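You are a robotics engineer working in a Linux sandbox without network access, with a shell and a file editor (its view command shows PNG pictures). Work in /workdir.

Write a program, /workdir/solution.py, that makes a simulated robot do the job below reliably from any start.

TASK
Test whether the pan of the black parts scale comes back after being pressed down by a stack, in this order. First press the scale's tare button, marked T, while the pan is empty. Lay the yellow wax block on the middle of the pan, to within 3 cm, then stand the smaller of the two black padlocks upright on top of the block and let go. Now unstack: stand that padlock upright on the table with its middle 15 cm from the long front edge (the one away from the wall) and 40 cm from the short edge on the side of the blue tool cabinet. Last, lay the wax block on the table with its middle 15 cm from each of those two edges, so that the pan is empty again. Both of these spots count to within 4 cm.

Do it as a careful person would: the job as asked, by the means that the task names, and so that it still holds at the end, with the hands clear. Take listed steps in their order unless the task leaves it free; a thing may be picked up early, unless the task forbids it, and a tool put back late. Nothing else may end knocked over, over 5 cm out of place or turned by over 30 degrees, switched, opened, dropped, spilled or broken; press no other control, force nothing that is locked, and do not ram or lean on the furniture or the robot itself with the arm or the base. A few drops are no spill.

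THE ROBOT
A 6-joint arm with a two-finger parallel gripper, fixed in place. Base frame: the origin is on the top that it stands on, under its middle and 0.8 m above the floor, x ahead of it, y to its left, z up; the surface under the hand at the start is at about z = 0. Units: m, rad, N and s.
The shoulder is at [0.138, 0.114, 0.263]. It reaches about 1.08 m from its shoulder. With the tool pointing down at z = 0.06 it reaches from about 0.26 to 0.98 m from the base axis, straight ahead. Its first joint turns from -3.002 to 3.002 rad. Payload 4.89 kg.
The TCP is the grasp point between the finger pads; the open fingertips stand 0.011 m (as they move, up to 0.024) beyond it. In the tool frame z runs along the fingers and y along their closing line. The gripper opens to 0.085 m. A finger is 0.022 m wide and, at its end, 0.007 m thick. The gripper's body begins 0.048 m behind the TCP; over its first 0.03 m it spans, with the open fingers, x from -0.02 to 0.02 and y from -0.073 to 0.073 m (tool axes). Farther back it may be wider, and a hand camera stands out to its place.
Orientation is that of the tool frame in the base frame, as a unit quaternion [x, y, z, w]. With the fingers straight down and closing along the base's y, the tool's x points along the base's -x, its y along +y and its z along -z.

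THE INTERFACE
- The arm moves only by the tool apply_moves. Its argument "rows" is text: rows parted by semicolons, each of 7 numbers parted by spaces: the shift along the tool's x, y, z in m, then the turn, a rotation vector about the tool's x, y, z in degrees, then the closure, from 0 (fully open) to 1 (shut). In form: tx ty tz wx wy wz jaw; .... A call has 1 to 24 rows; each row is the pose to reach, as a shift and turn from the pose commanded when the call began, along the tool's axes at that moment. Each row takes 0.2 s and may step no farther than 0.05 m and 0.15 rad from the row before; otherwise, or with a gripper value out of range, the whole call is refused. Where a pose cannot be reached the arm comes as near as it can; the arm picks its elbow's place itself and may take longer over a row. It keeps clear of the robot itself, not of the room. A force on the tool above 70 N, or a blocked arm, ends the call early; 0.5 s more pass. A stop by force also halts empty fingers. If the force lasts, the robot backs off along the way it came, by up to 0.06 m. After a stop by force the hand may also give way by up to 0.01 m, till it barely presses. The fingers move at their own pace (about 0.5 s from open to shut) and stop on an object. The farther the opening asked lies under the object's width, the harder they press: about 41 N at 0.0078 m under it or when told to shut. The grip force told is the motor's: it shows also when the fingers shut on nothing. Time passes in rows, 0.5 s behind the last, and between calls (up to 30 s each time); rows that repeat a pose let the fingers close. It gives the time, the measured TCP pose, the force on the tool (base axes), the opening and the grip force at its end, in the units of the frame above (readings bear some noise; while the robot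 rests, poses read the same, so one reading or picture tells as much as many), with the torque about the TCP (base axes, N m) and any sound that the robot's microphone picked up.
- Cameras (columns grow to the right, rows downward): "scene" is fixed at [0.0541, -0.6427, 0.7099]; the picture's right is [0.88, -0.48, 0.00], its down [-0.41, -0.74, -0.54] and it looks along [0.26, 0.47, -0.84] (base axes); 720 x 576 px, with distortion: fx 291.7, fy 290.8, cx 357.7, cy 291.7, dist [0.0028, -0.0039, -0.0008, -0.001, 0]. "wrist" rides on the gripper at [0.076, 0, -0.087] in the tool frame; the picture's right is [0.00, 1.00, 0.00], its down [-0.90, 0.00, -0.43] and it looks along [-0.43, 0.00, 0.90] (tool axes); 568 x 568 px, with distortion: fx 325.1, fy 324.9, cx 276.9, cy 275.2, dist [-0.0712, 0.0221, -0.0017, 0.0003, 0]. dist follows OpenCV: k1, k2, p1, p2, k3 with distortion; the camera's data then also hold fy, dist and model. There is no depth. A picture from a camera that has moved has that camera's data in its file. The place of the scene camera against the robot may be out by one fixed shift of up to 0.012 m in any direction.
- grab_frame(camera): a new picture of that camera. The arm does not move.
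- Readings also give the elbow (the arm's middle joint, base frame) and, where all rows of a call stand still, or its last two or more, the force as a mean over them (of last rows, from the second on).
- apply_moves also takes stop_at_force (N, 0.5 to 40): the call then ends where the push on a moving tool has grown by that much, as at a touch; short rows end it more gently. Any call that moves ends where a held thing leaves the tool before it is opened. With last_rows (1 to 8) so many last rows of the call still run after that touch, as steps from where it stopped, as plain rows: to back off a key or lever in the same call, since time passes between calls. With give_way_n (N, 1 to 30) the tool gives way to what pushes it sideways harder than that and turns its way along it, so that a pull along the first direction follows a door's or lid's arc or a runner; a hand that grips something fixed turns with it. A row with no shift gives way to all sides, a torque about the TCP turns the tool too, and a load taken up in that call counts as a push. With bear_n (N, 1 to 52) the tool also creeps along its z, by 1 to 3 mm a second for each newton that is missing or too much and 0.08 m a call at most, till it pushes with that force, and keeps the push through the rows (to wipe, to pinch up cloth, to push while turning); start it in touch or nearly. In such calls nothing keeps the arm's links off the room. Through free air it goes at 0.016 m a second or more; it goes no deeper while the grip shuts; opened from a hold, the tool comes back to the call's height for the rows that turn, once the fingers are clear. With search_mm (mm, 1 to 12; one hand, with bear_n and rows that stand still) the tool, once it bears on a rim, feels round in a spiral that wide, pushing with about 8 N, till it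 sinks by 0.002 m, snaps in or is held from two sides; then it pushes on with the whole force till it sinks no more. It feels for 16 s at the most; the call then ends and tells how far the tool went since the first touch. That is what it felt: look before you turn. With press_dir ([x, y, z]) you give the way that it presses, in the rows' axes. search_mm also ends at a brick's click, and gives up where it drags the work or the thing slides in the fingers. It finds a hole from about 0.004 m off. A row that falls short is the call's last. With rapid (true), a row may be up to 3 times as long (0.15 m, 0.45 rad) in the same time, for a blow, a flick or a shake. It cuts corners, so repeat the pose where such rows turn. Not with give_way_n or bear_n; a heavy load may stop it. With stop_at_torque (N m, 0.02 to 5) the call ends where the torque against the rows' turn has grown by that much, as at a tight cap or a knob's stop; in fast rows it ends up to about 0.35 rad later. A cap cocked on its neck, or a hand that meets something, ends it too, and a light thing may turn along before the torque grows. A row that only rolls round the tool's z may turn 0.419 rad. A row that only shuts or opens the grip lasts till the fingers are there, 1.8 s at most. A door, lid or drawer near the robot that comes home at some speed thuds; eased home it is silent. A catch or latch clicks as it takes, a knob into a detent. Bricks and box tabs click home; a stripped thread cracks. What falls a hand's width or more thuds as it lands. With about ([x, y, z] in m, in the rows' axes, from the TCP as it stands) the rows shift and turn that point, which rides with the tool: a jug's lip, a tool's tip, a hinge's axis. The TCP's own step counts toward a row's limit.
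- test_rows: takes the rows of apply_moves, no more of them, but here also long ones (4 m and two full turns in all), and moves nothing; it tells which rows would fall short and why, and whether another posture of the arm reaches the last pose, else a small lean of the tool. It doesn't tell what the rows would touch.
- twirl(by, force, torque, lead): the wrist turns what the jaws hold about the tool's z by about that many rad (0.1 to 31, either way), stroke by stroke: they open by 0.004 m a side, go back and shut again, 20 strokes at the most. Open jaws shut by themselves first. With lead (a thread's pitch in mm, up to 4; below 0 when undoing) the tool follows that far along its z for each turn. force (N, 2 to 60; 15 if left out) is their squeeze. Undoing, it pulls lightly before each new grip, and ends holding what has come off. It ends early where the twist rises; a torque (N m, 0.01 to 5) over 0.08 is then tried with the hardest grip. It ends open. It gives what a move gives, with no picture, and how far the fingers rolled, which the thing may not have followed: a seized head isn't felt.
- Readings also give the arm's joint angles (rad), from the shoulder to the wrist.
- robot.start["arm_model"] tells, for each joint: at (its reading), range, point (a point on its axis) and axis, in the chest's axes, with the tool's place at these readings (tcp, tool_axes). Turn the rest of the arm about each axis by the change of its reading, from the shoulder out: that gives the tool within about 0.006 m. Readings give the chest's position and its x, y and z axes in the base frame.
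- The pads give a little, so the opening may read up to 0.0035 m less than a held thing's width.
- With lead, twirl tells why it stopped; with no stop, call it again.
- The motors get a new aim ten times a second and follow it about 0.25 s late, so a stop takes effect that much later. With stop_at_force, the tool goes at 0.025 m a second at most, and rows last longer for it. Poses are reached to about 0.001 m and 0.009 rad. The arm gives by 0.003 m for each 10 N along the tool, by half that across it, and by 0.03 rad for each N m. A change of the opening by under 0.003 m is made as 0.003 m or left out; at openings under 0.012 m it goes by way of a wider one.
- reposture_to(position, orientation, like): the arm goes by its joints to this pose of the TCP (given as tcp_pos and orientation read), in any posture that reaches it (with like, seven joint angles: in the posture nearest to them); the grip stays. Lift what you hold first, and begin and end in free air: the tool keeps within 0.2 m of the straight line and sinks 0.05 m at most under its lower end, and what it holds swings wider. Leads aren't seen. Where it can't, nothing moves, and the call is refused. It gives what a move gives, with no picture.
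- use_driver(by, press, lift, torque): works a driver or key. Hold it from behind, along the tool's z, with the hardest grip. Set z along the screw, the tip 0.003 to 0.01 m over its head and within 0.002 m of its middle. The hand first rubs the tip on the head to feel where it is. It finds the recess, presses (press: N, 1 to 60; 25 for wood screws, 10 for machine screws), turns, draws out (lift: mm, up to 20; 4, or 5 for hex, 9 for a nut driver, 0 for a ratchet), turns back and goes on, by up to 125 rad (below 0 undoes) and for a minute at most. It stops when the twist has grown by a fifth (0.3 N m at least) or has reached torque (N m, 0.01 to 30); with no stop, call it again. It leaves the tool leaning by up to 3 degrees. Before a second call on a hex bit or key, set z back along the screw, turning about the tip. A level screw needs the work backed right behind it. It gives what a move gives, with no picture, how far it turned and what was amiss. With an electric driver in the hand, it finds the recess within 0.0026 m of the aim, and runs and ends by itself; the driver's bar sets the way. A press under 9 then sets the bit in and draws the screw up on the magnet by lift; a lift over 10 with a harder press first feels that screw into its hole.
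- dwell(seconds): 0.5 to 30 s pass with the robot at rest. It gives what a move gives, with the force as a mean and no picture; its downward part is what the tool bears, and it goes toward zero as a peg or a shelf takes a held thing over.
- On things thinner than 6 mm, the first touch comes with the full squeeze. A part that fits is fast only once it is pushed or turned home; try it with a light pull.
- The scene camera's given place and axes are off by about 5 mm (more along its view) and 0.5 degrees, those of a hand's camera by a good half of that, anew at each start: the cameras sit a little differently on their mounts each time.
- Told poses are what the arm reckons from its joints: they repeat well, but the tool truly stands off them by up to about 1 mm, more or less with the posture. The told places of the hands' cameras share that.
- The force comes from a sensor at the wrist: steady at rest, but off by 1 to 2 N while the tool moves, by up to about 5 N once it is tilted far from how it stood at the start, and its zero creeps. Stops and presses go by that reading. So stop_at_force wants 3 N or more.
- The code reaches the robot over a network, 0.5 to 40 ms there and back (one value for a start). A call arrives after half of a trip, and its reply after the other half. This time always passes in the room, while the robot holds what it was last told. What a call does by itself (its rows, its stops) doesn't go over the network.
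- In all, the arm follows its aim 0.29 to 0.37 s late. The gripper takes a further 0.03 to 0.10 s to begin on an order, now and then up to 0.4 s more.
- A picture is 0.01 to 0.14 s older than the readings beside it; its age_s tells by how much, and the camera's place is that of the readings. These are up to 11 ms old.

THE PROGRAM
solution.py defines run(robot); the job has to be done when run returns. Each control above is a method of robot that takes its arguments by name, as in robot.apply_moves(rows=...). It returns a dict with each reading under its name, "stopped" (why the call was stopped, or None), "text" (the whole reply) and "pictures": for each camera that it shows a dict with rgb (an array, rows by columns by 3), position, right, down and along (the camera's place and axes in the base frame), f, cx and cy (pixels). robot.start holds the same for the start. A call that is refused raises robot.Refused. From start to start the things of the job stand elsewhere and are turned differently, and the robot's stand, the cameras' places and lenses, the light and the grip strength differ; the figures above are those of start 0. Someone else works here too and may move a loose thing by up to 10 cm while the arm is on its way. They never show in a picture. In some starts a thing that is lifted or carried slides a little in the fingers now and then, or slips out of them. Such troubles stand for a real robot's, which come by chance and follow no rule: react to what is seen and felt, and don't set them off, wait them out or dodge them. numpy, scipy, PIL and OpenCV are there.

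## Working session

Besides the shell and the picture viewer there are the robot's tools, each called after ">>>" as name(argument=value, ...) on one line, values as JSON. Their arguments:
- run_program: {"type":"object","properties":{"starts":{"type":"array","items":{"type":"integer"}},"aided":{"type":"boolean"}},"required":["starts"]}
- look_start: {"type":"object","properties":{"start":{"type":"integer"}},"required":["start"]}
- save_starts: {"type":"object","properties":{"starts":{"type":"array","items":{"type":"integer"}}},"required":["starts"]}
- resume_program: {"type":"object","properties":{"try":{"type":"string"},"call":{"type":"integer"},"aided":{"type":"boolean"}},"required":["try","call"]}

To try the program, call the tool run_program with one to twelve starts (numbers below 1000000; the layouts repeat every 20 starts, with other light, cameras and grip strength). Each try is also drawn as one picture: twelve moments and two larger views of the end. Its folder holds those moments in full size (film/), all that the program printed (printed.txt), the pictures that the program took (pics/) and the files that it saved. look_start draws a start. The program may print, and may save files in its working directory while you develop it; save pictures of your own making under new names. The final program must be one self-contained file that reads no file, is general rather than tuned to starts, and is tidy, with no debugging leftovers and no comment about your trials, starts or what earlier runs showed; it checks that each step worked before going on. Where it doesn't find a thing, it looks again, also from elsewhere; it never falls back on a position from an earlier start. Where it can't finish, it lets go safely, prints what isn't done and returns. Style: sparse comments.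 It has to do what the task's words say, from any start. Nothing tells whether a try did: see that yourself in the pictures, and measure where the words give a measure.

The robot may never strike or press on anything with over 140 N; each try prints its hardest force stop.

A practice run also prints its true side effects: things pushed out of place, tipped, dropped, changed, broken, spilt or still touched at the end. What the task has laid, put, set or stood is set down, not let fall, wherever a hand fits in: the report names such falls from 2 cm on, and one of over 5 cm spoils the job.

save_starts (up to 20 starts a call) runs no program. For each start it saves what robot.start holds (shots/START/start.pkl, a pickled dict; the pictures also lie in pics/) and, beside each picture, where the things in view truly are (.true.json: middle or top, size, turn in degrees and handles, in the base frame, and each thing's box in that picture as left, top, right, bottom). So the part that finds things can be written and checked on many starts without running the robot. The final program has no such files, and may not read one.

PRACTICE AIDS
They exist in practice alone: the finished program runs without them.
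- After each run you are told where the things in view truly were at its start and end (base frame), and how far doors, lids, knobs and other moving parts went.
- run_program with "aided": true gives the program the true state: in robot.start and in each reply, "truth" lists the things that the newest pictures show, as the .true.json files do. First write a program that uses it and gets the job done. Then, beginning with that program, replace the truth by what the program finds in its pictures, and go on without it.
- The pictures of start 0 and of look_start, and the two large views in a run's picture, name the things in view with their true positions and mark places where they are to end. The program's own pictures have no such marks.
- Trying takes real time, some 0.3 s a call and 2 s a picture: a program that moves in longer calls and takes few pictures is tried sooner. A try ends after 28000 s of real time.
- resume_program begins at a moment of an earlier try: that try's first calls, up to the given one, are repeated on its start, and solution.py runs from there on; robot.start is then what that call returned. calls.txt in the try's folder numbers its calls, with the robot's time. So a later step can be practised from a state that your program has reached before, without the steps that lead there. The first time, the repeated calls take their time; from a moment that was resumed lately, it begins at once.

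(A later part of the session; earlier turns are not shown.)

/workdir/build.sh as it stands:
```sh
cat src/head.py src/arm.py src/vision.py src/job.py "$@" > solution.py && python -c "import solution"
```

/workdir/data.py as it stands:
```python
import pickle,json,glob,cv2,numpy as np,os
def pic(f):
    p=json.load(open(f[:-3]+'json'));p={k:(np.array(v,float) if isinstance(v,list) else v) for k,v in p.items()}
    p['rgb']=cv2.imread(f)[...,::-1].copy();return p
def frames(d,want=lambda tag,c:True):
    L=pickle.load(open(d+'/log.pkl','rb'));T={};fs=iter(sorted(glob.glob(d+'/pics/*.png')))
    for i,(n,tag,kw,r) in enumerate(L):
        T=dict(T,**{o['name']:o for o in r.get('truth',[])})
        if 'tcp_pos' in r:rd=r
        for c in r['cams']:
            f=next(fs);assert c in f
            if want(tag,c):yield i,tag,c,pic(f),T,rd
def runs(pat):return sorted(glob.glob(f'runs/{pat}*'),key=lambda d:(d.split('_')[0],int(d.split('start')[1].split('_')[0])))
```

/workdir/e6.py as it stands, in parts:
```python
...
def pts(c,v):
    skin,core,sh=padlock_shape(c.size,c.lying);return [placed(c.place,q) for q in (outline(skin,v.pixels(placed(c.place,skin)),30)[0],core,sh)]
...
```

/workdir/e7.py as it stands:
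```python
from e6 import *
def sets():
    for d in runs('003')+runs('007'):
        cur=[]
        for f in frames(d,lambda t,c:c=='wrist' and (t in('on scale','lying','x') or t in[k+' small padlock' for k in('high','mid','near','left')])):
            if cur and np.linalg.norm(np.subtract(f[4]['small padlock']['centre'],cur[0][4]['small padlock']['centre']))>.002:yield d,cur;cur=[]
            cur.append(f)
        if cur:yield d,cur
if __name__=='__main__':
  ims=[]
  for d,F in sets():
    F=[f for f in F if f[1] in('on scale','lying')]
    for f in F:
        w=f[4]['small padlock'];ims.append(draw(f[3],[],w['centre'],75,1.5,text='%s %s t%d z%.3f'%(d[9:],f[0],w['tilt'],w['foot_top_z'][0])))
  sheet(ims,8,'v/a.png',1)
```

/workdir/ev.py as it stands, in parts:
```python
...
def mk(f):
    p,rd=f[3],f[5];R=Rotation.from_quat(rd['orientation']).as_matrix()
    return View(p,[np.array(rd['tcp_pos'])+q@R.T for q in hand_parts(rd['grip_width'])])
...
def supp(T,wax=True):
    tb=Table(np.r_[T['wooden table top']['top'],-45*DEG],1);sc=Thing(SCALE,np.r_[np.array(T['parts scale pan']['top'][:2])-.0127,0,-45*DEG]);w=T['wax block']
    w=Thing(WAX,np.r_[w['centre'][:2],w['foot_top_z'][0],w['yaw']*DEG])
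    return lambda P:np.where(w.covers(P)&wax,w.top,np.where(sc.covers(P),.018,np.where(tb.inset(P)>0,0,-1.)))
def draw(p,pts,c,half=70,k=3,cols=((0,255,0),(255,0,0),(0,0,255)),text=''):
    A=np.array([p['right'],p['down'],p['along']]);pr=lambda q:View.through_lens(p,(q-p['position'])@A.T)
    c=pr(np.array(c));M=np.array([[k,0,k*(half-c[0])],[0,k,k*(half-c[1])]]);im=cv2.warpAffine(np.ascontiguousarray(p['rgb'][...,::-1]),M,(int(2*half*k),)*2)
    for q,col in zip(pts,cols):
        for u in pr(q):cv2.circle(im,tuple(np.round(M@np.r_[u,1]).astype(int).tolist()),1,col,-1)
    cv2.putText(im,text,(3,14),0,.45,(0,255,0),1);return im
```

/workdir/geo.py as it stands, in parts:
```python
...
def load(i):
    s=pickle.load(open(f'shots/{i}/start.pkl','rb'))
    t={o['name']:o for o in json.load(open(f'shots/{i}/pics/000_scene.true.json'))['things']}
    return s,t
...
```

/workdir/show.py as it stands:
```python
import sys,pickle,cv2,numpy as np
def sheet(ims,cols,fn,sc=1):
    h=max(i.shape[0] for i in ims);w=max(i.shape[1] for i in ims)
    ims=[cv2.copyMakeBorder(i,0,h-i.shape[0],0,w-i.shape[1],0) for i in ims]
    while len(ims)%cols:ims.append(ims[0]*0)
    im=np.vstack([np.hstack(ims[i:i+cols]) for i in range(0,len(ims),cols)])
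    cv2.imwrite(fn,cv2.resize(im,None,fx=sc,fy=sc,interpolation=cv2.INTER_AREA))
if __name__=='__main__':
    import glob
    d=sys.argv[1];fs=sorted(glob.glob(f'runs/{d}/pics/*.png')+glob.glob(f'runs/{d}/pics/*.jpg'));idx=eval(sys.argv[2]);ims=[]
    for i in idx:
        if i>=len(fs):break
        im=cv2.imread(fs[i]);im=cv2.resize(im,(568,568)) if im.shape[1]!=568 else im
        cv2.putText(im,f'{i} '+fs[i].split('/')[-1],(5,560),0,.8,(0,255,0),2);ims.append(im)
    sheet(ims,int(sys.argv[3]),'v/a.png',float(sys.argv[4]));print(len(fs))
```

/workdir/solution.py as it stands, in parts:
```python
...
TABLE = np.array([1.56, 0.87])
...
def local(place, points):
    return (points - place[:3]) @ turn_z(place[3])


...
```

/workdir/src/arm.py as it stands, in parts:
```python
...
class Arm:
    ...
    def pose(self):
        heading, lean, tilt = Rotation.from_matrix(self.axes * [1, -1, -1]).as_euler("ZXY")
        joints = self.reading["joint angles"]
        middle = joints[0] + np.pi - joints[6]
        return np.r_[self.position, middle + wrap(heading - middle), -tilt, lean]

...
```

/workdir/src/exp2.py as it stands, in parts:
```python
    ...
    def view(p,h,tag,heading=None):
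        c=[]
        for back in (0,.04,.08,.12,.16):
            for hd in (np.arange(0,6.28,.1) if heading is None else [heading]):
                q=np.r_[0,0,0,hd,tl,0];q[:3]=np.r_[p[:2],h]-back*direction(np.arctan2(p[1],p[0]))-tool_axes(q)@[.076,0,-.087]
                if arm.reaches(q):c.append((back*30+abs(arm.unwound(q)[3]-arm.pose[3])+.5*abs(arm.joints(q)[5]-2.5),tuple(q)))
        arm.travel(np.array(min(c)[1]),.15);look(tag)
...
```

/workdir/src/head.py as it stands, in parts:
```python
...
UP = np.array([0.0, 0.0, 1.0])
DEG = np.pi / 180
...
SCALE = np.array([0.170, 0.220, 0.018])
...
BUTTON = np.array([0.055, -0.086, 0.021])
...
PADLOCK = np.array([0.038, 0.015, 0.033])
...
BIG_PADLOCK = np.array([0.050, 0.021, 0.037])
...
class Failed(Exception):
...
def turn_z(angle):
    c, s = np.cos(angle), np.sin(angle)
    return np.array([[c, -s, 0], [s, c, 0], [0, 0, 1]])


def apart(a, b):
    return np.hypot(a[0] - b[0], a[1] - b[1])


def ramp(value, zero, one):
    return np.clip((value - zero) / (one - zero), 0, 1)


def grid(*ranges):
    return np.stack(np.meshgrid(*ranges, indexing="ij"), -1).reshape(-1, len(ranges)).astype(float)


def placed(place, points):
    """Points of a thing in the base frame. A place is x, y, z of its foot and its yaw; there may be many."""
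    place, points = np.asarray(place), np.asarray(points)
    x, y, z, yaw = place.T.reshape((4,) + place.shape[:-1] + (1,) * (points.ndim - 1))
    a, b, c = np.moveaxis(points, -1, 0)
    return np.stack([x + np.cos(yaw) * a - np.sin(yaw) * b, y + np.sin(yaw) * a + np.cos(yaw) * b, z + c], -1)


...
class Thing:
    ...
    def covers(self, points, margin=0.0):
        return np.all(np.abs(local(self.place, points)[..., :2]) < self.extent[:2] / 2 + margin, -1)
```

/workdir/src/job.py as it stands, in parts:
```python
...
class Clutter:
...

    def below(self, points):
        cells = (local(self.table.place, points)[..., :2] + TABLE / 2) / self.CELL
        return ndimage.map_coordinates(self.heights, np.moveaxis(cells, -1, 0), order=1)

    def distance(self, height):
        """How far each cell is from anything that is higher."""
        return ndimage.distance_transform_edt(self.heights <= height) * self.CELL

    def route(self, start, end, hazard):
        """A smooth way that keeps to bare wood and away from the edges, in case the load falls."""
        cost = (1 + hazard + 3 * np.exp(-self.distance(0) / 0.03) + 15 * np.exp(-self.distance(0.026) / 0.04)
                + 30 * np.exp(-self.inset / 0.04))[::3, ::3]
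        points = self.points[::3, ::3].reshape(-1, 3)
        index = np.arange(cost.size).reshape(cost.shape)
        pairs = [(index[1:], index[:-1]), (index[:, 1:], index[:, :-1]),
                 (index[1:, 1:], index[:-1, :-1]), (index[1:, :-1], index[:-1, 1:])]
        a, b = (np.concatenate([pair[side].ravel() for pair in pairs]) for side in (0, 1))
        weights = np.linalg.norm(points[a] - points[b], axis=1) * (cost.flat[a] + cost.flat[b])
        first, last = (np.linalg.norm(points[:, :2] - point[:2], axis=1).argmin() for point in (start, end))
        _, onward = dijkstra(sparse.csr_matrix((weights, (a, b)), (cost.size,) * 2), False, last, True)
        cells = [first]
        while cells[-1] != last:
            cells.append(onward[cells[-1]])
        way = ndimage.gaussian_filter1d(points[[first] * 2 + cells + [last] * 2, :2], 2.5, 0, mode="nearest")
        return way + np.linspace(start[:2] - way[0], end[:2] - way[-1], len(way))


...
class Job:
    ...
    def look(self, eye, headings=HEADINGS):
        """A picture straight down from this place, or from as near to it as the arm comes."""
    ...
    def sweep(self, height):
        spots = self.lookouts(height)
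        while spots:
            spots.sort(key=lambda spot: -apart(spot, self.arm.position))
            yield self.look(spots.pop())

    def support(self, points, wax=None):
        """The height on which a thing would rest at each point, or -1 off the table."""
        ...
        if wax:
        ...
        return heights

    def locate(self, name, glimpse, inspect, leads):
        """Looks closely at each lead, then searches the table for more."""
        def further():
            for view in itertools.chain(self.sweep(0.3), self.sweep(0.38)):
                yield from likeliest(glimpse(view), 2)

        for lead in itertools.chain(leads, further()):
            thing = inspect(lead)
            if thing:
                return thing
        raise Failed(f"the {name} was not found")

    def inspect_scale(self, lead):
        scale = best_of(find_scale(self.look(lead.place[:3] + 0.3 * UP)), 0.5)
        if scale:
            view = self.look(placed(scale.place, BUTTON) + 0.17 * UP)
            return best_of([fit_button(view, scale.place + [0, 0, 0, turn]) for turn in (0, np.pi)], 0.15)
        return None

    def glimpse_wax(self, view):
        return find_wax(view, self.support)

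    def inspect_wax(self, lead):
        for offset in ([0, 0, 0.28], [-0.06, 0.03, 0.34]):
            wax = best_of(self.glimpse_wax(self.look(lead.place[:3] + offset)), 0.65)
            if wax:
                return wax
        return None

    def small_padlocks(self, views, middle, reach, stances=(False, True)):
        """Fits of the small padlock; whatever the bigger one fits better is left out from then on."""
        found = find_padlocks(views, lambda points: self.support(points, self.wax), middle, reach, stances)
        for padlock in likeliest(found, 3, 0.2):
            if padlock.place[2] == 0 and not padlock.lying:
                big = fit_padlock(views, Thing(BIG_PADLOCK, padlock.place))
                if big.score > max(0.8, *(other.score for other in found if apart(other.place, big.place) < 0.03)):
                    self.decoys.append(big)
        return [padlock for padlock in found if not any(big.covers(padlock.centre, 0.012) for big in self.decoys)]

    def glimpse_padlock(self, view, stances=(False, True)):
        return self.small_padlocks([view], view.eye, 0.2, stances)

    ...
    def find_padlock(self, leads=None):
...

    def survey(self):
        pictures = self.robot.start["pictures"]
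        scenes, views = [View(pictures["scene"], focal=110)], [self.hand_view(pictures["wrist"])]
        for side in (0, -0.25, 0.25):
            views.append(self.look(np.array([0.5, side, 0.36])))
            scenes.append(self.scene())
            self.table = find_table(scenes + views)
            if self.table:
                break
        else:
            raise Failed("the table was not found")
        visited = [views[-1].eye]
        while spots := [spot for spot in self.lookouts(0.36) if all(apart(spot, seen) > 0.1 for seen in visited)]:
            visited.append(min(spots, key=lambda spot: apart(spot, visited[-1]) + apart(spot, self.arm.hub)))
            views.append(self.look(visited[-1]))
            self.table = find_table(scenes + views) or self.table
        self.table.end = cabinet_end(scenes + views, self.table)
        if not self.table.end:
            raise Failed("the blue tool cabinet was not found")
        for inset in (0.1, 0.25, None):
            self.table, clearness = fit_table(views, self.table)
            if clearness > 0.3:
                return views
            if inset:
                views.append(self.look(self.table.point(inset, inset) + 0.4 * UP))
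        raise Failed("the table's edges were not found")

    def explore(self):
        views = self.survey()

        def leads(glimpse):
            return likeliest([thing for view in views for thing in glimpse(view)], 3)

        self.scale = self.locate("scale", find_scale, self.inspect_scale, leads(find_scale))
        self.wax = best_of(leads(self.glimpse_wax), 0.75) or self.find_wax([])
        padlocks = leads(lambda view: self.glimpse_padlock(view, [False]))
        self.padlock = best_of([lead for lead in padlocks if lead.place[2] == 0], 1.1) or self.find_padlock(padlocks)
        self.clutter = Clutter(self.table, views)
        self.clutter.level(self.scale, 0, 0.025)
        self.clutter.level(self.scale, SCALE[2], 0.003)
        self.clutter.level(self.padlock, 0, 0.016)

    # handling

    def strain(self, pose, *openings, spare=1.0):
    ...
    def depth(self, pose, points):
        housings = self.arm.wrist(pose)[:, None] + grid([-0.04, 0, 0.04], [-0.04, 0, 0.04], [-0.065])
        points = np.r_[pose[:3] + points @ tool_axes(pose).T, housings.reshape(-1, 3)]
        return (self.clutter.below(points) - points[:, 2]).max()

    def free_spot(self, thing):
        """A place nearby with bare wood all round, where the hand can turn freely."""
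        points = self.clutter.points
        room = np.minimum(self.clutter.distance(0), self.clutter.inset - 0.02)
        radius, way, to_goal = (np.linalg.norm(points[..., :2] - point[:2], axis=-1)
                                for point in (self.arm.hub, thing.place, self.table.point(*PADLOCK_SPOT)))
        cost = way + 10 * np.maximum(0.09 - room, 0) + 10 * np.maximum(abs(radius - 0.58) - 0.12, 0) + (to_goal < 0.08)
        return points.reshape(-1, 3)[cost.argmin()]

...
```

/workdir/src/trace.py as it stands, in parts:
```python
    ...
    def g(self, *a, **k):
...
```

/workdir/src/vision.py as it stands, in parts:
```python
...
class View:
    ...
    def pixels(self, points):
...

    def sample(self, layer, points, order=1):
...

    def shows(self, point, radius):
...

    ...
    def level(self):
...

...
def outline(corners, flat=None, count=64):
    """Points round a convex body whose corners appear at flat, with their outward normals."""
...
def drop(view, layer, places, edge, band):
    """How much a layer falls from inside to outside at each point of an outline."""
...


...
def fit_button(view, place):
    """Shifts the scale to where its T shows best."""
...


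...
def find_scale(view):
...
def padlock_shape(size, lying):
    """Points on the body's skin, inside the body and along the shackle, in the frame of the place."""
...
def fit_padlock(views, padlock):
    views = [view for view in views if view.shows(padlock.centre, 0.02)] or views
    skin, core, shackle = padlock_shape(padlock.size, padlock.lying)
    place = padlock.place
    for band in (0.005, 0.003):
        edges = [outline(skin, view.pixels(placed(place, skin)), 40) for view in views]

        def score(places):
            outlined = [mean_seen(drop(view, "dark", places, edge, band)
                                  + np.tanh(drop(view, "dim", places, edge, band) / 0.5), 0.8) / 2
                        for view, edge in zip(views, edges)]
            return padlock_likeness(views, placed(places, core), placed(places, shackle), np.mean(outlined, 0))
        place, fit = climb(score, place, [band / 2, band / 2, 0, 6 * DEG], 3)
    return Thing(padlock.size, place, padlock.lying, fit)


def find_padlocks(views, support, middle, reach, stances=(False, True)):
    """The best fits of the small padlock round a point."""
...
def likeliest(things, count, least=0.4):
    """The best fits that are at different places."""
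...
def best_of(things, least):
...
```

```bash
cd /workdir && cat > tr.py <<'E'
import sys,pickle,numpy as np,cv2
from solution import *
from show import sheet
def hmap(d):
    W=pickle.load(open(d+'/world.pkl','rb'));L=pickle.load(open(d+'/log.pkl','rb'))
    H=W['fixed'];im=cv2.applyColorMap((H/.12*255).astype(np.uint8),cv2.COLORMAP_JET);im[H==0]=0
    im=cv2.resize(np.ascontiguousarray(im.transpose(1,0,2)[::-1]),None,fx=3,fy=3,interpolation=0)
    for n,_,kw,r in L:
        if n=='apply_moves':
            rows=np.array([[float(x) for x in a.split()] for a in kw['rows'].split(';')]);P=np.array(rd['tcp_pos'])+Rotation.from_quat(rd['orientation']).apply(rows[:,:3])
            for p,j in zip(P,rows[:,6]):
                q=(local(W['table'],p)[:2]+TABLE/2)/.005*3
                cv2.circle(im,(int(q[0]),im.shape[0]-int(q[1])),2 if p[2]<.12 else 1,(255,255,255) if p[2]<.12 else (120,120,120),-1)
        if 'tcp_pos' in r:rd=r
    return im
if __name__=='__main__':sheet([hmap('runs/'+d) for d in sys.argv[1:]],2,'v/a.png',1)
E
python tr.py 008_start0 008_start12; cut -c1-150 runs/008_start12/trace.txt; grep -v small_padlocks runs/008_start0/trace.txt | cut -c1-150
```

```text
 25 p14 t39 inspect_scale: [ 976 -383    0  315] 0.93
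 25 p14 t39 small_padlocks: [ 628 -108    0   36] 0.57 | [ 647 -351    0    9] 0.32 | [ 655 -346    0   45] 0.25
 25 p14 t39 small_padlocks: [ 635 -119    0  -27] 1.17 | [445  47   0  10] 0.94 | [ 634 -119    0  148] 0.78
 25 p14 t39 small_padlocks: [444  47   0  10] 1.06 | [444  47   0  10] 1.06 | [444  47   0  11] 1.06
 25 p14 t39 small_padlocks: [333 460   0  74] 0.53 | [156 275   0 -21] 0.38 | [439 388   0  39] 0.22
 25 p14 t39 small_padlocks: []
 25 p14 t39 small_padlocks: [ 592 -286    0   53] 0.36 | [ 592 -286    0   53] 0.35 | [ 569 -308    0   42] 0.19
 25 p14 t39 small_padlocks: [ 713 -438    0   -3] 0.26 | [ 616 -335    0  101] 0.25 | [ 720 -432    0  102] 0.24
 25 p14 t39 small_padlocks: [ 813 -219    0  144] 0.95 | [ 804 -213    0  146] 0.89 | [ 804 -213    0  145] 0.89
 25 p14 t39 small_padlocks: [1004 -316   18  135] 0.86 | [ 818 -230    0  146] 0.84 | [ 803 -174    0    4] 0.81
 25 p14 t39 small_padlocks: [ 913 -446   18  129] 0.60 | [ 923 -433   18  132] 0.53 | [ 923 -433   18  132] 0.53
 25 p14 t39 small_padlocks: [ 736 -482    0   70] 0.11
 25 p14 t39 explore: None
corner [ 686 -840    0] wax [ 817 -533    0   54] 1.00 padlock [ 635 -119    0  -27] 1.17 decoys []
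 29 p14 t56 tare: None
 31 p15 t59 inspect_wax: [ 816 -535    0   55] 0.98
 31 p15 t59 plan: q2 [ 817 -531   29  245   27    0] -> [ 986 -367   47  310   27    0]
 33 p16 t63 approach: q2 [ 817 -531   29  245   27    0] -> [ 986 -367   47  310   27    0]
 36 p16 t70 take: True w=0.0532 None
 37 p16 t75 carry: True w=0.0532 None
 38 p16 t76 set_down: True w=0.0532 row's line, as far along as the tool got
 42 p17 t81 inspect_wax: [ 986 -371   18  124] 1.00
 42 p17 t81 put: None
 48 p20 t91 small_padlocks: []
 48 p20 t91 inspect_padlock: None
 50 p21 t94 small_padlocks: [445  43   0   9] 1.13 | [445  43   0   9] 1.13 | [445  43   0   9] 1.13
 56 p24 t104 small_padlocks: [444  43   0  12] 1.16 | [444  43   0  12] 1.16 | [439  41   0 183] 0.24
 56 p24 t104 inspect_padlock: [444  43   0  12] 1.16
 56 p24 t104 plan: q3 [442  51  35 282  41   4] -> [ 983 -364   81  305   41    0]
 58 p25 t108 approach: q3 [442  51  35 282  41   4] -> [ 983 -364   81  305   41    0]
 61 p25 t114 take: True w=0.0379 None
 63 p25 t122 carry: True w=0.0379 None
 64 p25 t124 set_down: True w=0.0379 row's line, as far along as the tool got
 72 p28 t132 small_padlocks: [ 986 -371   46   33] 1.21 | [ 986 -371   46   34] 1.21 | [ 986 -371   46   35] 1.21
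 72 p28 t132 inspect_padlock: [ 986 -371   46   33] 1.21
 72 p28 t132 put: None
 79 p32 t139 small_padlocks: [ 986 -372   46   33] 1.23 | [ 986 -372   46   33] 1.23 | [ 986 -372   46   33] 1.23
 79 p32 t139 inspect_padlock: [ 986 -372   46   33] 1.23
 79 p32 t139 plan: q0 [ 979 -377   80   33   41    0] -> [ 503 -455   34   35   41    0]
 83 p33 t154 approach: q0 [ 979 -377   80   33   41    0] -> [ 503 -455   34   35   41    0]
 86 p33 t159 take: True w=0.0151 None
 88 p33 t166 carry: True w=0.0151 None
 89 p33 t168 set_down: True w=0.0151 row's line, as far along as the tool got
 97 p36 t179 small_padlocks: [ 515 -452    0   36] 1.18 | [ 515 -452    0   36] 1.18 | [ 514 -452    0   36] 1.18
 97 p36 t179 inspect_padlock: [ 515 -452    0   36] 1.18
 97 p36 t179 put: None
 99 p37 t184 inspect_wax: [ 989 -371   18  124] 1.00
 99 p37 t184 plan: q2 [ 987 -367   46  304   33    0] -> [ 685 -623   28  290   33    0]
103 p38 t198 approach: q2 [ 987 -367   46  304   33    0] -> [ 685 -623   28  290   33    0]
106 p38 t205 take: True w=0.0528 None
107 p38 t210 carry: True w=0.0528 None
108 p38 t212 set_down: True w=0.0528 row's line, as far along as the tool got
112 p39 t216 inspect_wax: [ 684 -626    0  109] 0.99
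112 p39 t216 put: None
118 p42 t225 small_padlocks: [ 512 -451    0   34] 1.22 | [ 512 -451    0   36] 1.21 | [ 512 -451    0   36] 1.21
118 p42 t225 inspect_padlock: [ 512 -451    0   34] 1.22
118 p42 t225 put: None
120 p43 t229 inspect_wax: [ 684 -626    0  109] 0.98
120 p43 t229 put: None
 23 p13 t34 inspect_scale: [ 912 -311    0  315] 0.82
 23 p13 t34 explore: None
corner [ 617 -778    0] wax [ 426 -513    0   42] 0.97 padlock [373 113   0   8] 1.29 decoys []
 27 p13 t50 tare: None
 29 p14 t54 inspect_wax: [ 435 -509    0   42] 0.99
 29 p14 t54 plan: q0 [ 432 -511   29   42   27    0] -> [ 922 -300   47   40   27    0]
 32 p15 t64 plan: q0 [ 425 -507   29   43   27    0] -> [ 922 -301   47   45   27    0]
 34 p16 t66 approach: q0 [ 425 -507   29   43   27    0] -> [ 922 -301   47   45   27    0]
 37 p16 t72 take: True w=0.0532 None
 39 p16 t78 carry: True w=0.0532 None
 40 p16 t80 set_down: True w=0.0532 row's line, as far along as the tool got
 44 p17 t85 inspect_wax: [ 925 -293   18   45] 1.00
 44 p17 t85 put: None
 50 p20 t96 inspect_padlock: [370 118   0  10] 1.14
 50 p20 t96 plan: q2 [376 119  35 196  27   0] -> [ 922 -287   81  295   27    0]
 52 p21 t101 plan: q2 [380 111  35 190  27   0] -> [ 922 -287   81  295   27    0]
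 54 p22 t102 approach: q2 [380 111  35 190  27   0] -> [ 922 -287   81  295   27    0]
 57 p22 t108 take: True w=0.0153 None
 58 p22 t111 carry: False w=0.0056 e commanded pose is now the measured one
 66 p25 t121 inspect_padlock: [ 470 -108    0  224] lying 0.57
 66 p25 t121 plan: q2 [ 463 -115   25  404   52    0] -> [515  66  26 105 -38   0]
 69 p26 t131 plan: q2 [ 458 -104   25  404   52    0] -> [515  66  26 105 -38   0]
 71 p27 t132 approach: q2 [ 458 -104   25  404   52    0] -> [515  66  26 105 -38   0]
 74 p27 t138 take: True w=0.0379 None
 76 p27 t146 carry: True w=0.0379 None
 77 p27 t148 set_down: True w=0.0379 row's line, as far along as the tool got
 85 p30 t160 inspect_padlock: [514  50   0  15] 1.21
 85 p30 t160 plan: q0 [508  49  35  15  27   0] -> [ 919 -294   81   15   27    0]
 87 p31 t165 plan: q0 [514  53  35  15  27   0] -> [ 919 -294   81   15   27    0]
 89 p32 t167 approach: q0 [514  53  35  15  27   0] -> [ 919 -294   81   15   27    0]
 92 p32 t172 take: True w=0.0153 None
 94 p32 t180 carry: True w=0.0153 None
 95 p32 t181 set_down: True w=0.0153 row's line, as far along as the tool got
103 p35 t188 inspect_padlock: [ 923 -289   46   15] 1.26
103 p35 t188 put: None
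110 p39 t195 inspect_padlock: [ 923 -289   46   16] 1.29
110 p39 t195 plan: q0 [ 917 -291   81   16   27    0] -> [ 435 -390   35   15   27    0]
112 p40 t198 approach: q0 [ 917 -291   81   16   27    0] -> [ 435 -390   35   15   27    0]
115 p40 t204 take: True w=0.0153 None
117 p40 t210 carry: True w=0.0153 None
118 p40 t212 set_down: True w=0.0153 row's line, as far along as the tool got
126 p43 t223 inspect_padlock: [ 440 -385    0   16] 1.16
126 p43 t223 put: None
128 p44 t228 inspect_wax: [ 927 -291   18   45] 1.00
128 p44 t228 plan: q0 [ 925 -293   47   45   27    0] -> [ 615 -568   29   45   27    0]
130 p45 t231 approach: q0 [ 925 -293   47   45   27    0] -> [ 615 -568   29   45   27    0]
133 p45 t237 take: True w=0.0536 None
134 p45 t242 carry: True w=0.0536 None
135 p45 t244 set_down: True w=0.0536 row's line, as far along as the tool got
139 p46 t248 inspect_wax: [ 613 -563    0   45] 0.98
139 p46 t248 put: None
145 p49 t257 inspect_padlock: [ 437 -385    0   15] 1.20
145 p49 t257 put: None
147 p50 t261 inspect_wax: [ 613 -563    0   45] 0.99
147 p50 t261 put: None
```

View /workdir/v/a.png

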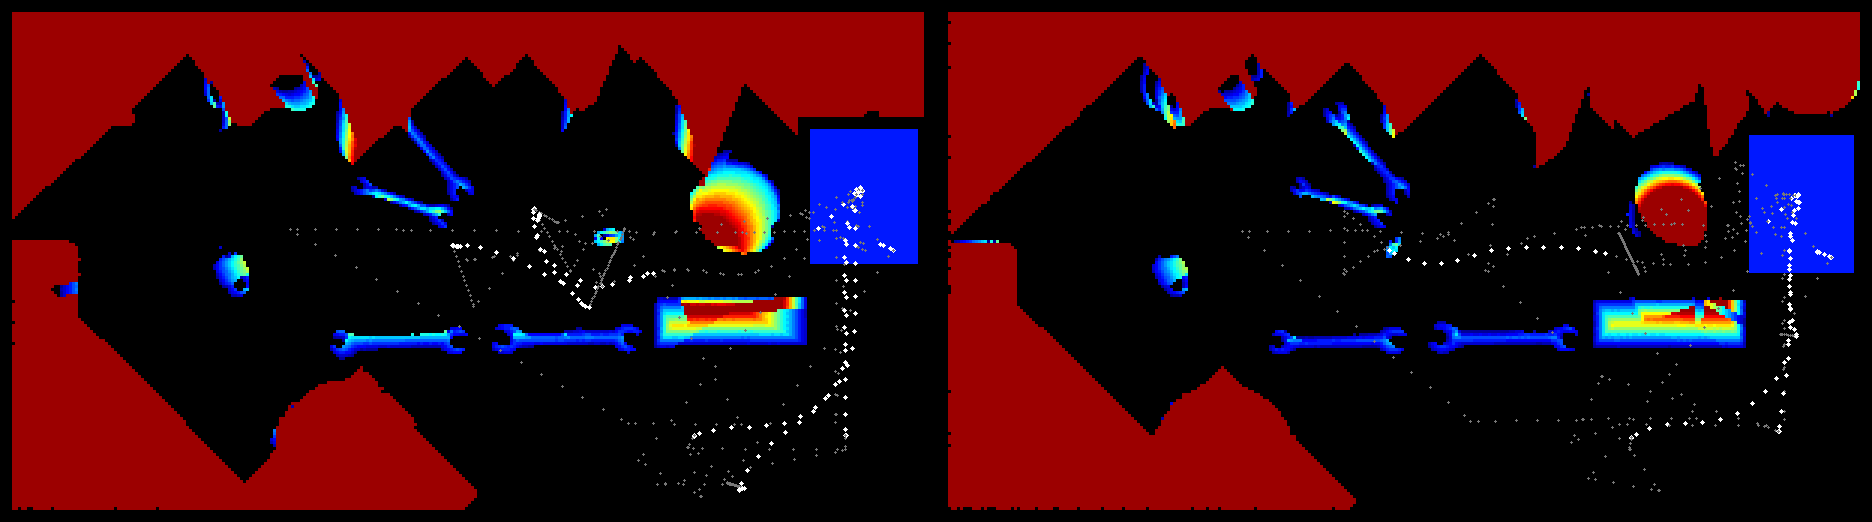

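```bash
cd /workdir && cat > lay.py <<'E'
from e6 import *
def layers(v,c,names=('dark','glint','warm'),r=.05):
    s=np.linspace(-r,r,190);P=grid(c[0]+s,c[1]+s,[c[2]]);o=[np.dstack([np.nan_to_num(v.sample(k,P)).reshape(190,-1) for k in('blue','green','red')])]
    o+=[np.dstack([np.nan_to_num(v.sample(k,P)*255,nan=80).reshape(190,-1)]*3) for k in names]
    return [np.clip(i,0,255).astype(np.uint8) for i in o]
if __name__=='__main__':
  ims=[]
  for d,idx in eval(sys.argv[1]):
    F=list(frames('runs/'+d));G=[F[i] for i in idx];T=G[-1][4];c=np.array(T['small padlock']['centre']);V=[mk(f) for f in G]
    C=find_padlocks(V,supp(T),c,.03);g=best_of([k for k in C if k.lying==(T['small padlock']['tilt']>30)],0);print(T['small padlock'],g.place*[1000,1000,1000,57.3],g.score)
    for f,v in zip(G,V):ims+=[draw(f[3],pts(g,v),g.centre,60,190/120,text='%.2f'%fit_padlock([v],g).score)]+layers(v,c)
  sheet(ims,10,'v/a.png',1)
E
python lay.py "[('008_start0',[23,24,25]),('007_start27',[22,23]),('008_start0',[33,34,35]),('008_start12',[18,19])]"
```

```text
{'name': 'small padlock', 'centre': [0.463, -0.098, 0.008], 'size': [0.038, 0.015, 0.033], 'yaw': 146.0, 'tilt': 90, 'foot_top_z': [0.0, 0.015]} [ 470.1 -108.1    0.   223.5] 0.567249232711214
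{'name': 'small padlock', 'centre': [0.391, 0.031, 0.008], 'size': [0.038, 0.015, 0.033], 'yaw': -42.0, 'tilt': 90, 'foot_top_z': [0.0, 0.015]} [385.9  29.5   0.  235.5] 0.4942031890153885
{'name': 'small padlock', 'centre': [0.92, -0.295, 0.063], 'size': [0.038, 0.015, 0.033], 'yaw': -166.0, 'tilt': 0, 'foot_top_z': [0.046, 0.079]} [ 923.  -288.9   46.    15. ] 1.2605984142848423Traceback (most recent call last):
  File "/workdir/lay.py", line 10, in <module>
    C=find_padlocks(V,supp(T),c,.03);g=best_of([k for k in C if k.lying==(T['small padlock']['tilt']>30)],0);print(T['small padlock'],g.place*[1000,1000,1000,57.3],g.score)
                                                                                                                                      ^^^^^^^
AttributeError: 'NoneType' object has no attribute 'place'
```

View /workdir/v/a.png

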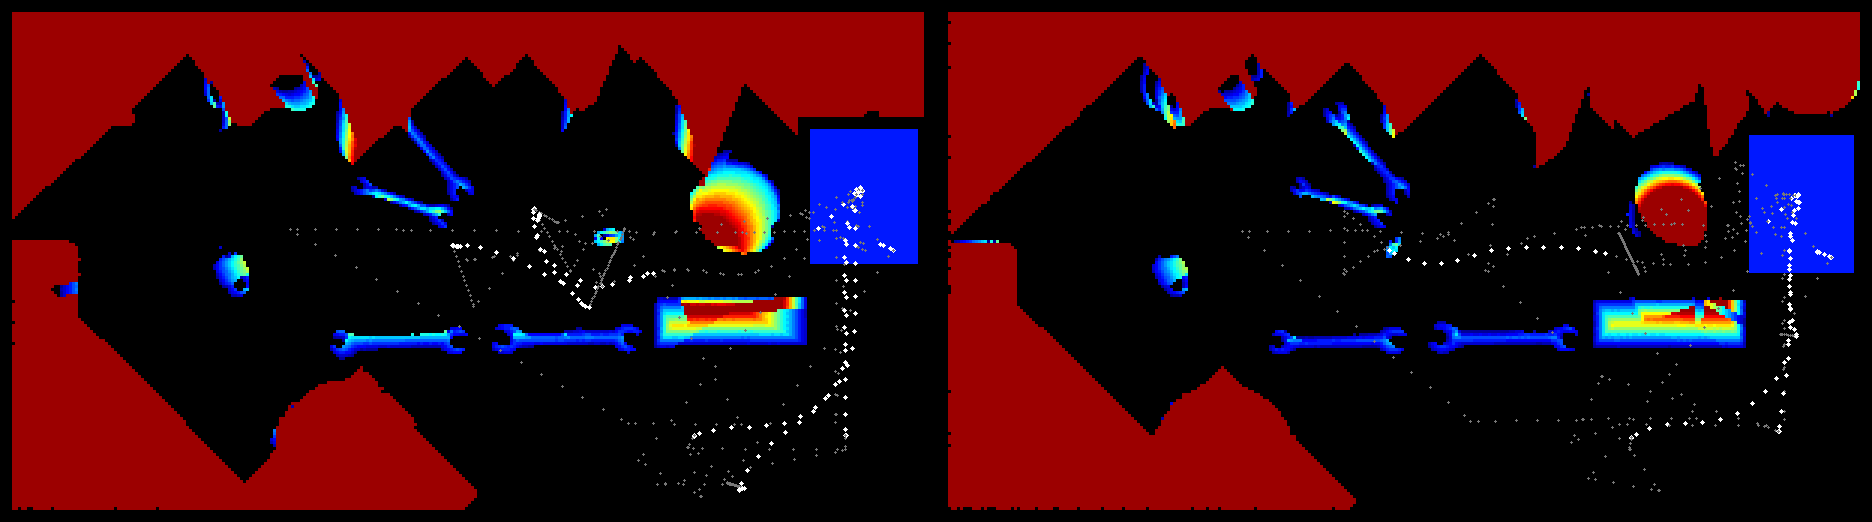

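```bash
cd /workdir && python lay.py "[('008_start0',[23,24,25]),('007_start27',[22,23]),('008_start0',[33,34,35]),('007_start20',[25,26,27]),('007_start25',[25])]" > /dev/null
```

```text
(no output)
```

View /workdir/v/a.png

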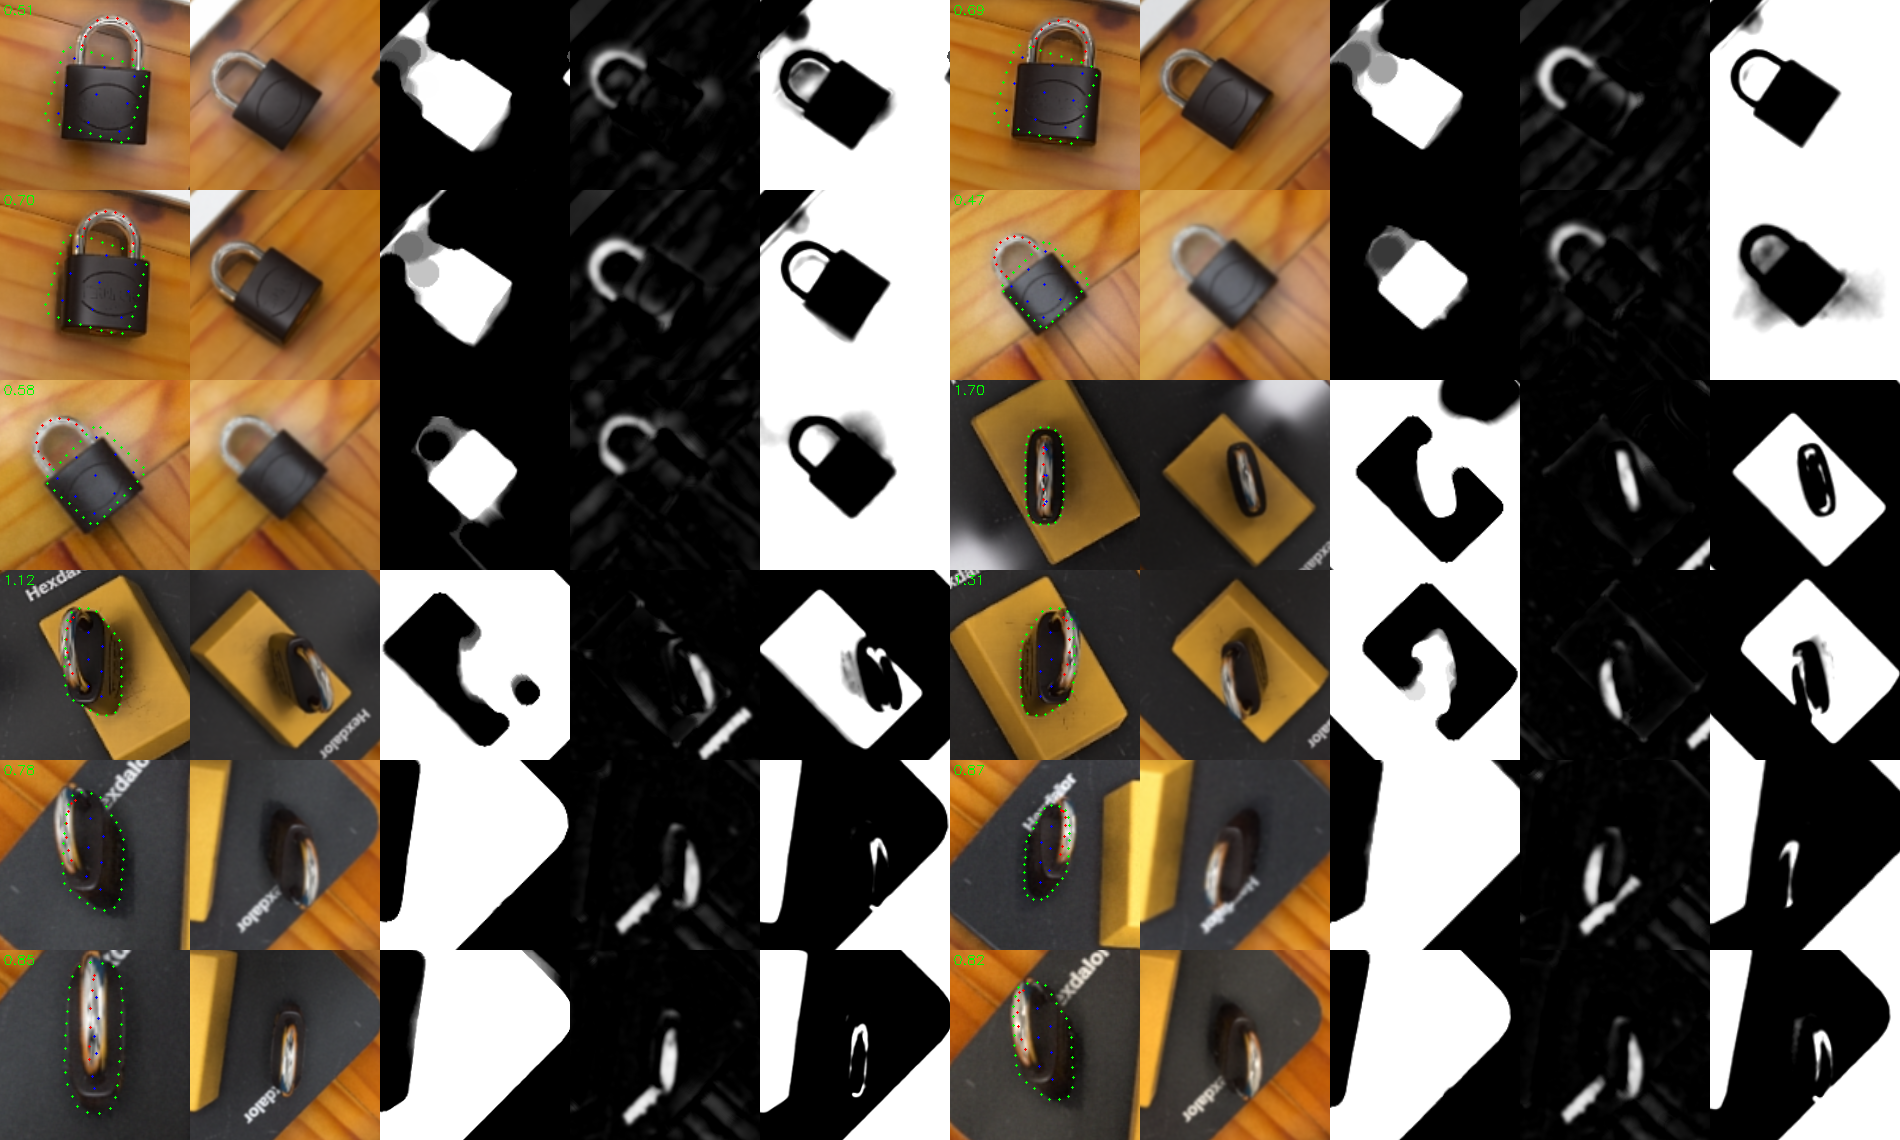

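```bash
cd /workdir && python - <<'E'
from lay import *
ims=[]
for d,idx in [('008_start0',[23,24,25]),('007_start27',[22,23])]:
    F=list(frames('runs/'+d));G=[F[i] for i in idx];T=G[-1][4];w=T['small padlock'];V=[mk(f) for f in G]
    t=Thing(PADLOCK,np.r_[w['centre'][:2],0,(w['yaw']+90*(1 if d[2]=='8' else -1))*DEG],True)
    g=max((fit_padlock(V,Thing(PADLOCK,t.place+o,True)) for o in grid([-.005,0,.005],[-.005,0,.005],[0],[0])),key=lambda k:k.score);print(g.place*[1e3,1e3,1e3,57.3],g.score)
    skin,core,sh=padlock_shape(PADLOCK,True);e=outline(skin,V[0].pixels(placed(g.place,skin)),40);print(drop(V[0],'dark',g.place,e,.003));print(e[1][::5,:2].T,e[0][::5,:2].T*1000)
    ims+=[draw(G[0][3],pts(k,V[0]),k.centre,60,3) for k in(t,g)]
sheet(ims,4,'v/a.png',1)
E
```

```text
[ 470.3 -108.3    0.   222.5] 0.566907277432355
[ 0.   0.   0.7  0.   0.   0.   0.   0.   0.  -0.  -0.2  0.   0.   0.   0.   0.   0.   0.  -0.2 -0.5 -0.   0.   0.   0.  -0.  -0.   0.  -0.1 -0.7 -0.2  0.   0.   0.   0.   0.   0.   0.   0.   0.
  0. ]
[[ 0.7  0.7  0.7 -0.7 -0.8 -0.7 -0.6  0.7]
 [ 0.7  0.7  0.7  0.7 -0.6 -0.7 -0.8 -0.7]] [[-16.5 -16.5 -16.5   0.5  16.5  16.5  16.5  -0.3]
 [ 17.   -1.6 -18.9 -18.6 -16.6   1.1  18.3  19. ]]
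[ 386.1   29.4    0.  -124.5] 0.49151559011502705
[-0.3 -0.  -0.   0.   0.   0.   0.   0.  -0.3 -0.6  0.   0.   0.   0.   0.   0.   0.   0.   0.   0.   0.   0.5 -0.1 -0.2 -0.   0.   0.   0.1 -0.1 -0.6 -0.2  0.  -0.1 -0.   0.   0.   0.   0.   0.
 -0.1]
[[ 0.6  0.6  0.1 -0.8 -0.7 -0.6 -0.3  0.8]
 [ 0.8  0.8  1.   0.6 -0.7 -0.8 -1.  -0.6]] [[-16.5 -16.5 -16.5   1.   16.5  16.5  16.5  -0.3]
 [ 17.5  -0.9 -18.8 -19.  -16.9   0.8  18.3  19. ]]
```

```bash
cd /workdir && python - <<'E'
s=open('src/vision.py').read()
s=s.replace("outline(skin, view.pixels(placed(place, skin)), 40)","outline(skin, view.pixels(placed(place, skin)) @ turn_z(place[3])[:2, :2], 40)")
open('src/vision.py','w').write(s)
s=open('src/job.py').read()
s=s.replace('''        padlocks = leads(lambda view: self.glimpse_padlock(view, [False]))
        self.padlock = best_of([lead for lead in padlocks if lead.place[2] == 0], 1.1) or self.find_padlock(padlocks)
''','''        self.find_padlock(leads(lambda view: self.glimpse_padlock(view, [False])))
''')
s=s.replace('''        cost = (1 + hazard + 3 * np.exp(-self.distance(0) / 0.03) + 15 * np.exp(-self.distance(0.026) / 0.04)
                + 30 * np.exp(-self.inset / 0.04))[::3, ::3]''','''        cost = (1 + hazard + 4 * np.exp(-self.room() / 0.03) + 30 * np.exp(-self.inset / 0.04)
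                + 700 * ndimage.gaussian_filter(np.maximum(self.heights - SCALE[2], 0), 8))[::3, ::3]''')
s=s.replace('''    def distance(self, height):
        """How far each cell is from anything that is higher."""
        return ndimage.distance_transform_edt(self.heights <= height) * self.CELL''','''    def room(self):
        """How far the bare wood reaches round each cell."""
        return ndimage.distance_transform_edt(self.heights == 0) * self.CELL''').replace("self.clutter.distance(0)","self.clutter.room()")
s=s.replace('''        self.clutter.level(self.padlock, 0, 0.016)
''','''        self.clutter.level(self.padlock, 0, 0.016)
        for big in self.decoys:
            self.clutter.level(big, 2 * big.top, 0.008)
''')
open('src/job.py','w').write(s)
E
cat > e9.py <<'E'
from e6 import *
for d in runs('008'):
    F=list(frames(d,lambda t,c:c=='wrist'));T=F[13][4]
    for f in F[:13]+F[17:20]:
        v=mk(f);o=''
        for n in('small padlock','big padlock'):
            c=np.array(T[n]['centre'])
            if v.shows(c,.015) and apart(c,v.eye)<.25:
                g=best_of(find_padlocks([v],supp(T),c,.03,[False]),0)
                if g:o+=' %s: small %.2f big %.2f'%(n,g.score,fit_padlock([v],Thing(BIG_PADLOCK,g.place)).score)
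        C=[k for k in find_padlocks([v],supp(T),v.eye,.2,[False]) if all(apart(k.place,T[n]['centre'])>.04 for n in('small padlock','big padlock'))];g=best_of(C,0.7)
        if o or g:print(f[0],o,'other',g and (g.place*1000,round(g.score,2)))
E
python e9.py > o1.txt & python e8.py; wait; cat o1.txt
```

```text
(False, 0.0) 19 [97.1  0.  85.1] [120.9   0.  120.9] [137.1  25.8 137.1]
(False, 0.05) 8 [139.7  44.7  95. ] [169.1  50.6 118. ] [177.5  52.4 126.6]
(False, 0.02) 5 [59.2 38.7 12.4] [70.6 45.6 26.4] [83.8 50.1 38.1]
(True, 0.0) 2 [121.6  51.   70.6] [130.6  57.5  73.1] [139.7  64.1  75.6]
(True, 0.02) 5 [77.  67.2  9.7] [81.9 67.7 12.7] [85.7 71.1 18.5]
(False, 0.03) 1 [  0.   53.5 -53.5] [  0.   53.5 -53.5] [  0.   53.5 -53.5]
[4.3 5.  0.5 4. ] [2.3 2.4 0.  1.3] 20 1.078115463256836 0.6466381239936221
0  big padlock: small 0.99 big 1.10 other None
2  small padlock: small 1.24 big 0.83 big padlock: small 1.06 big 1.38 other None
5  small padlock: small 1.19 big 0.72 other None
13  big padlock: small 0.76 big 1.09 other None
15  big padlock: small 1.19 big 1.36 other (array([ 703.5, -113.1,    0. ,  471.2]), np.float64(0.85))
17  other (array([ 954. , -265.6,   18. , 2330. ]), np.float64(0.74))
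23  other (array([ 843.1, -383.7,   18. , 2408.6]), np.float64(0.74))
48  small padlock: small 1.30 big 0.71 other None
50  small padlock: small 1.27 big 0.74 other (array([ 150.6,  119.5,    0. , 2172.9]), np.float64(0.85))
52  small padlock: small 1.48 big 0.88 other None
2  small padlock: small 0.95 big 0.57 other None
5  small padlock: small 1.06 big 0.67 other None
15  big padlock: small 0.81 big 1.14 other (array([ 804.6, -213.5,    0. , 2539.5]), np.float64(0.75))
17  other (array([ 802.7, -174.6,    0. ,   78.5]), np.float64(0.81))
25  other (array([1009.3, -530.1,    0. , 2199.1]), np.float64(0.78))
46  big padlock: small 1.20 big 1.26 other None
48  big padlock: small 1.09 big 1.22 other None
50  small padlock: small 1.13 big 0.66 big padlock: small 1.22 big 1.32 other None
```

```bash
cd /workdir && python - <<'E'
s=open('src/vision.py').read()
s=s.replace('''    views = [view for view in views if view.shows(padlock.centre, 0.02)] or views
''','''    count = len(views)
    views = [view for view in views if view.shows(padlock.centre, 0.012)] or views
''').replace("return Thing(padlock.size, place, padlock.lying, fit)","return Thing(padlock.size, place, padlock.lying, fit * np.sqrt(len(views) / count))")
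open('src/vision.py','w').write(s)
s=open('src/job.py').read()
a=s.index("    def locate");b=s.index("    def survey")
s=s[:a]+'''    def locate(self, name, glimpse, inspect, leads):
        """Looks closely at each lead, then searches the table. A doubtful sighting counts only after that."""
        def further(height):
            checked = []
            for view in self.sweep(height):
                for lead in likeliest(glimpse(view), 2):
                    if all(apart(lead.place, place) > 0.05 for place in checked):
                        checked.append(lead.place)
                        yield lead

        doubtful = []
        for lead in itertools.chain(leads, further(0.3), further(0.38)):
            thing, sure = inspect(lead)
            if sure:
                return thing
            doubtful += [thing] if thing else []
        if not doubtful:
            raise Failed(f"the {name} was not found")
        return best_of(doubtful, 0)

    def inspect_scale(self, lead):
        scale = best_of(find_scale(self.look(lead.place[:3] + 0.3 * UP)), 0.45)
        if scale:
            view = self.look(placed(scale.place, BUTTON) + 0.17 * UP)
            scale = best_of([fit_button(view, scale.place)], 0.1)
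        return scale, scale and scale.score > 0.2

    def glimpse_wax(self, view):
        return find_wax(view, self.support)

    def inspect_wax(self, lead):
        for offset in ([0, 0, 0.28], [-0.06, 0.03, 0.34]):
            wax = best_of(self.glimpse_wax(self.look(lead.place[:3] + offset)), 0.55)
            if wax and wax.score > 0.75:
                return wax, True
        return wax, False

    def small_padlocks(self, views, middle, reach, stances=(False, True)):
        """Fits of the small padlock. What the bigger one fits as well is left out from then on."""
        found = find_padlocks(views, lambda points: self.support(points, self.wax), middle, reach, stances)
        if self.clutter:
            for padlock in found:
                padlock.score *= 1 - 0.4 * ramp(self.clutter.below(padlock.place[None, :3], self.clutter.fixed)[0], 0.03, 0.05)
        else:
            for padlock in likeliest(found, 3):
                big = fit_padlock(views, Thing(BIG_PADLOCK, padlock.place, padlock.lying))
                if big.score > max(0.9, 0.87 * padlock.score):
                    self.decoys.append(big)
        return [padlock for padlock in found if not any(big.covers(padlock.centre, 0.008) for big in self.decoys)]

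    def glimpse_padlock(self, view, stances=(False, True)):
        return self.small_padlocks([view], view.eye, 0.2, stances)

    def inspect_padlock(self, lead):
        for _ in range(3):
            eye = lead.place[:3] + 0.235 * UP
            views = [self.look(eye)]
            heading = self.arm.pose[3]
            views += [self.look(eye + turn_z(heading) @ [-0.06, side, 0], [heading]) for side in (-0.06, 0.06)]
            lead = best_of(self.small_padlocks(views, eye, 0.15), 0.45)
            if not lead or apart(lead.place, eye) < 0.05:
                break
        return lead, lead and lead.score > (0.6 if self.scale.covers(lead.centre, 0.02) else 0.8)

    def find_wax(self, leads=None):
        self.wax = self.locate("wax block", self.glimpse_wax, self.inspect_wax, [self.wax] if leads is None else leads)
        return self.wax

    def find_padlock(self, leads=None):
        self.padlock = self.locate("small padlock", self.glimpse_padlock, self.inspect_padlock,
                                   [self.padlock] if leads is None else leads)
        return self.padlock

'''+s[b:]
s=s.replace('''    def below(self, points):''','''    def below(self, points, heights):''').replace("ndimage.map_coordinates(self.heights, np","ndimage.map_coordinates(heights, np").replace("self.clutter.below(points)","self.clutter.below(points, self.clutter.heights)")
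s=s.replace("            self.clutter.level(big, 2 * big.top, 0.008)","            if not self.scale.covers(big.centre, 0.04):\n                self.clutter.level(big, 2 * big.top, 0.008)")
open('src/job.py','w').write(s)
E
sh build.sh src/trace.py; cat > sum.py <<'E'
import sys,re,pickle,numpy as np
from data import runs
for d in runs(sys.argv[1]):
    L=open(d+'/trace.txt').read().split('\n');o=''
    for l in L:
        if ' take: False' in l:o+='T'
        elif ' carry: False' in l:o+='C'
        elif ' set_down: False' in l:o+='S'
        elif ' set_down: True' in l:o+='.'
        elif ' approach: None' in l:o+='A'
        elif ' put:' in l:o+='|'
        elif 'inspect_' in l and not l.endswith('True'):o+='?'
        elif 'inspect_padlock' in l and 'lying' in l:o+='L'
        elif ' approach: q' in l:
            m=re.search(r'q(\d) \[(.*?)\]',l);v=list(map(int,m[2].split()))
            if v[4]!=27 or v[5] or int(m[1])%2:o+='(q%s,%d,%d)'%(m[1],v[4],v[5])
    sc=[float(l.split()[-3]) for l in L if 'inspect_padlock' in l and l.endswith('True')]
    print(d[5:],o,'minpad',min(sc,default=0))
E
```

```text
(no output)
```

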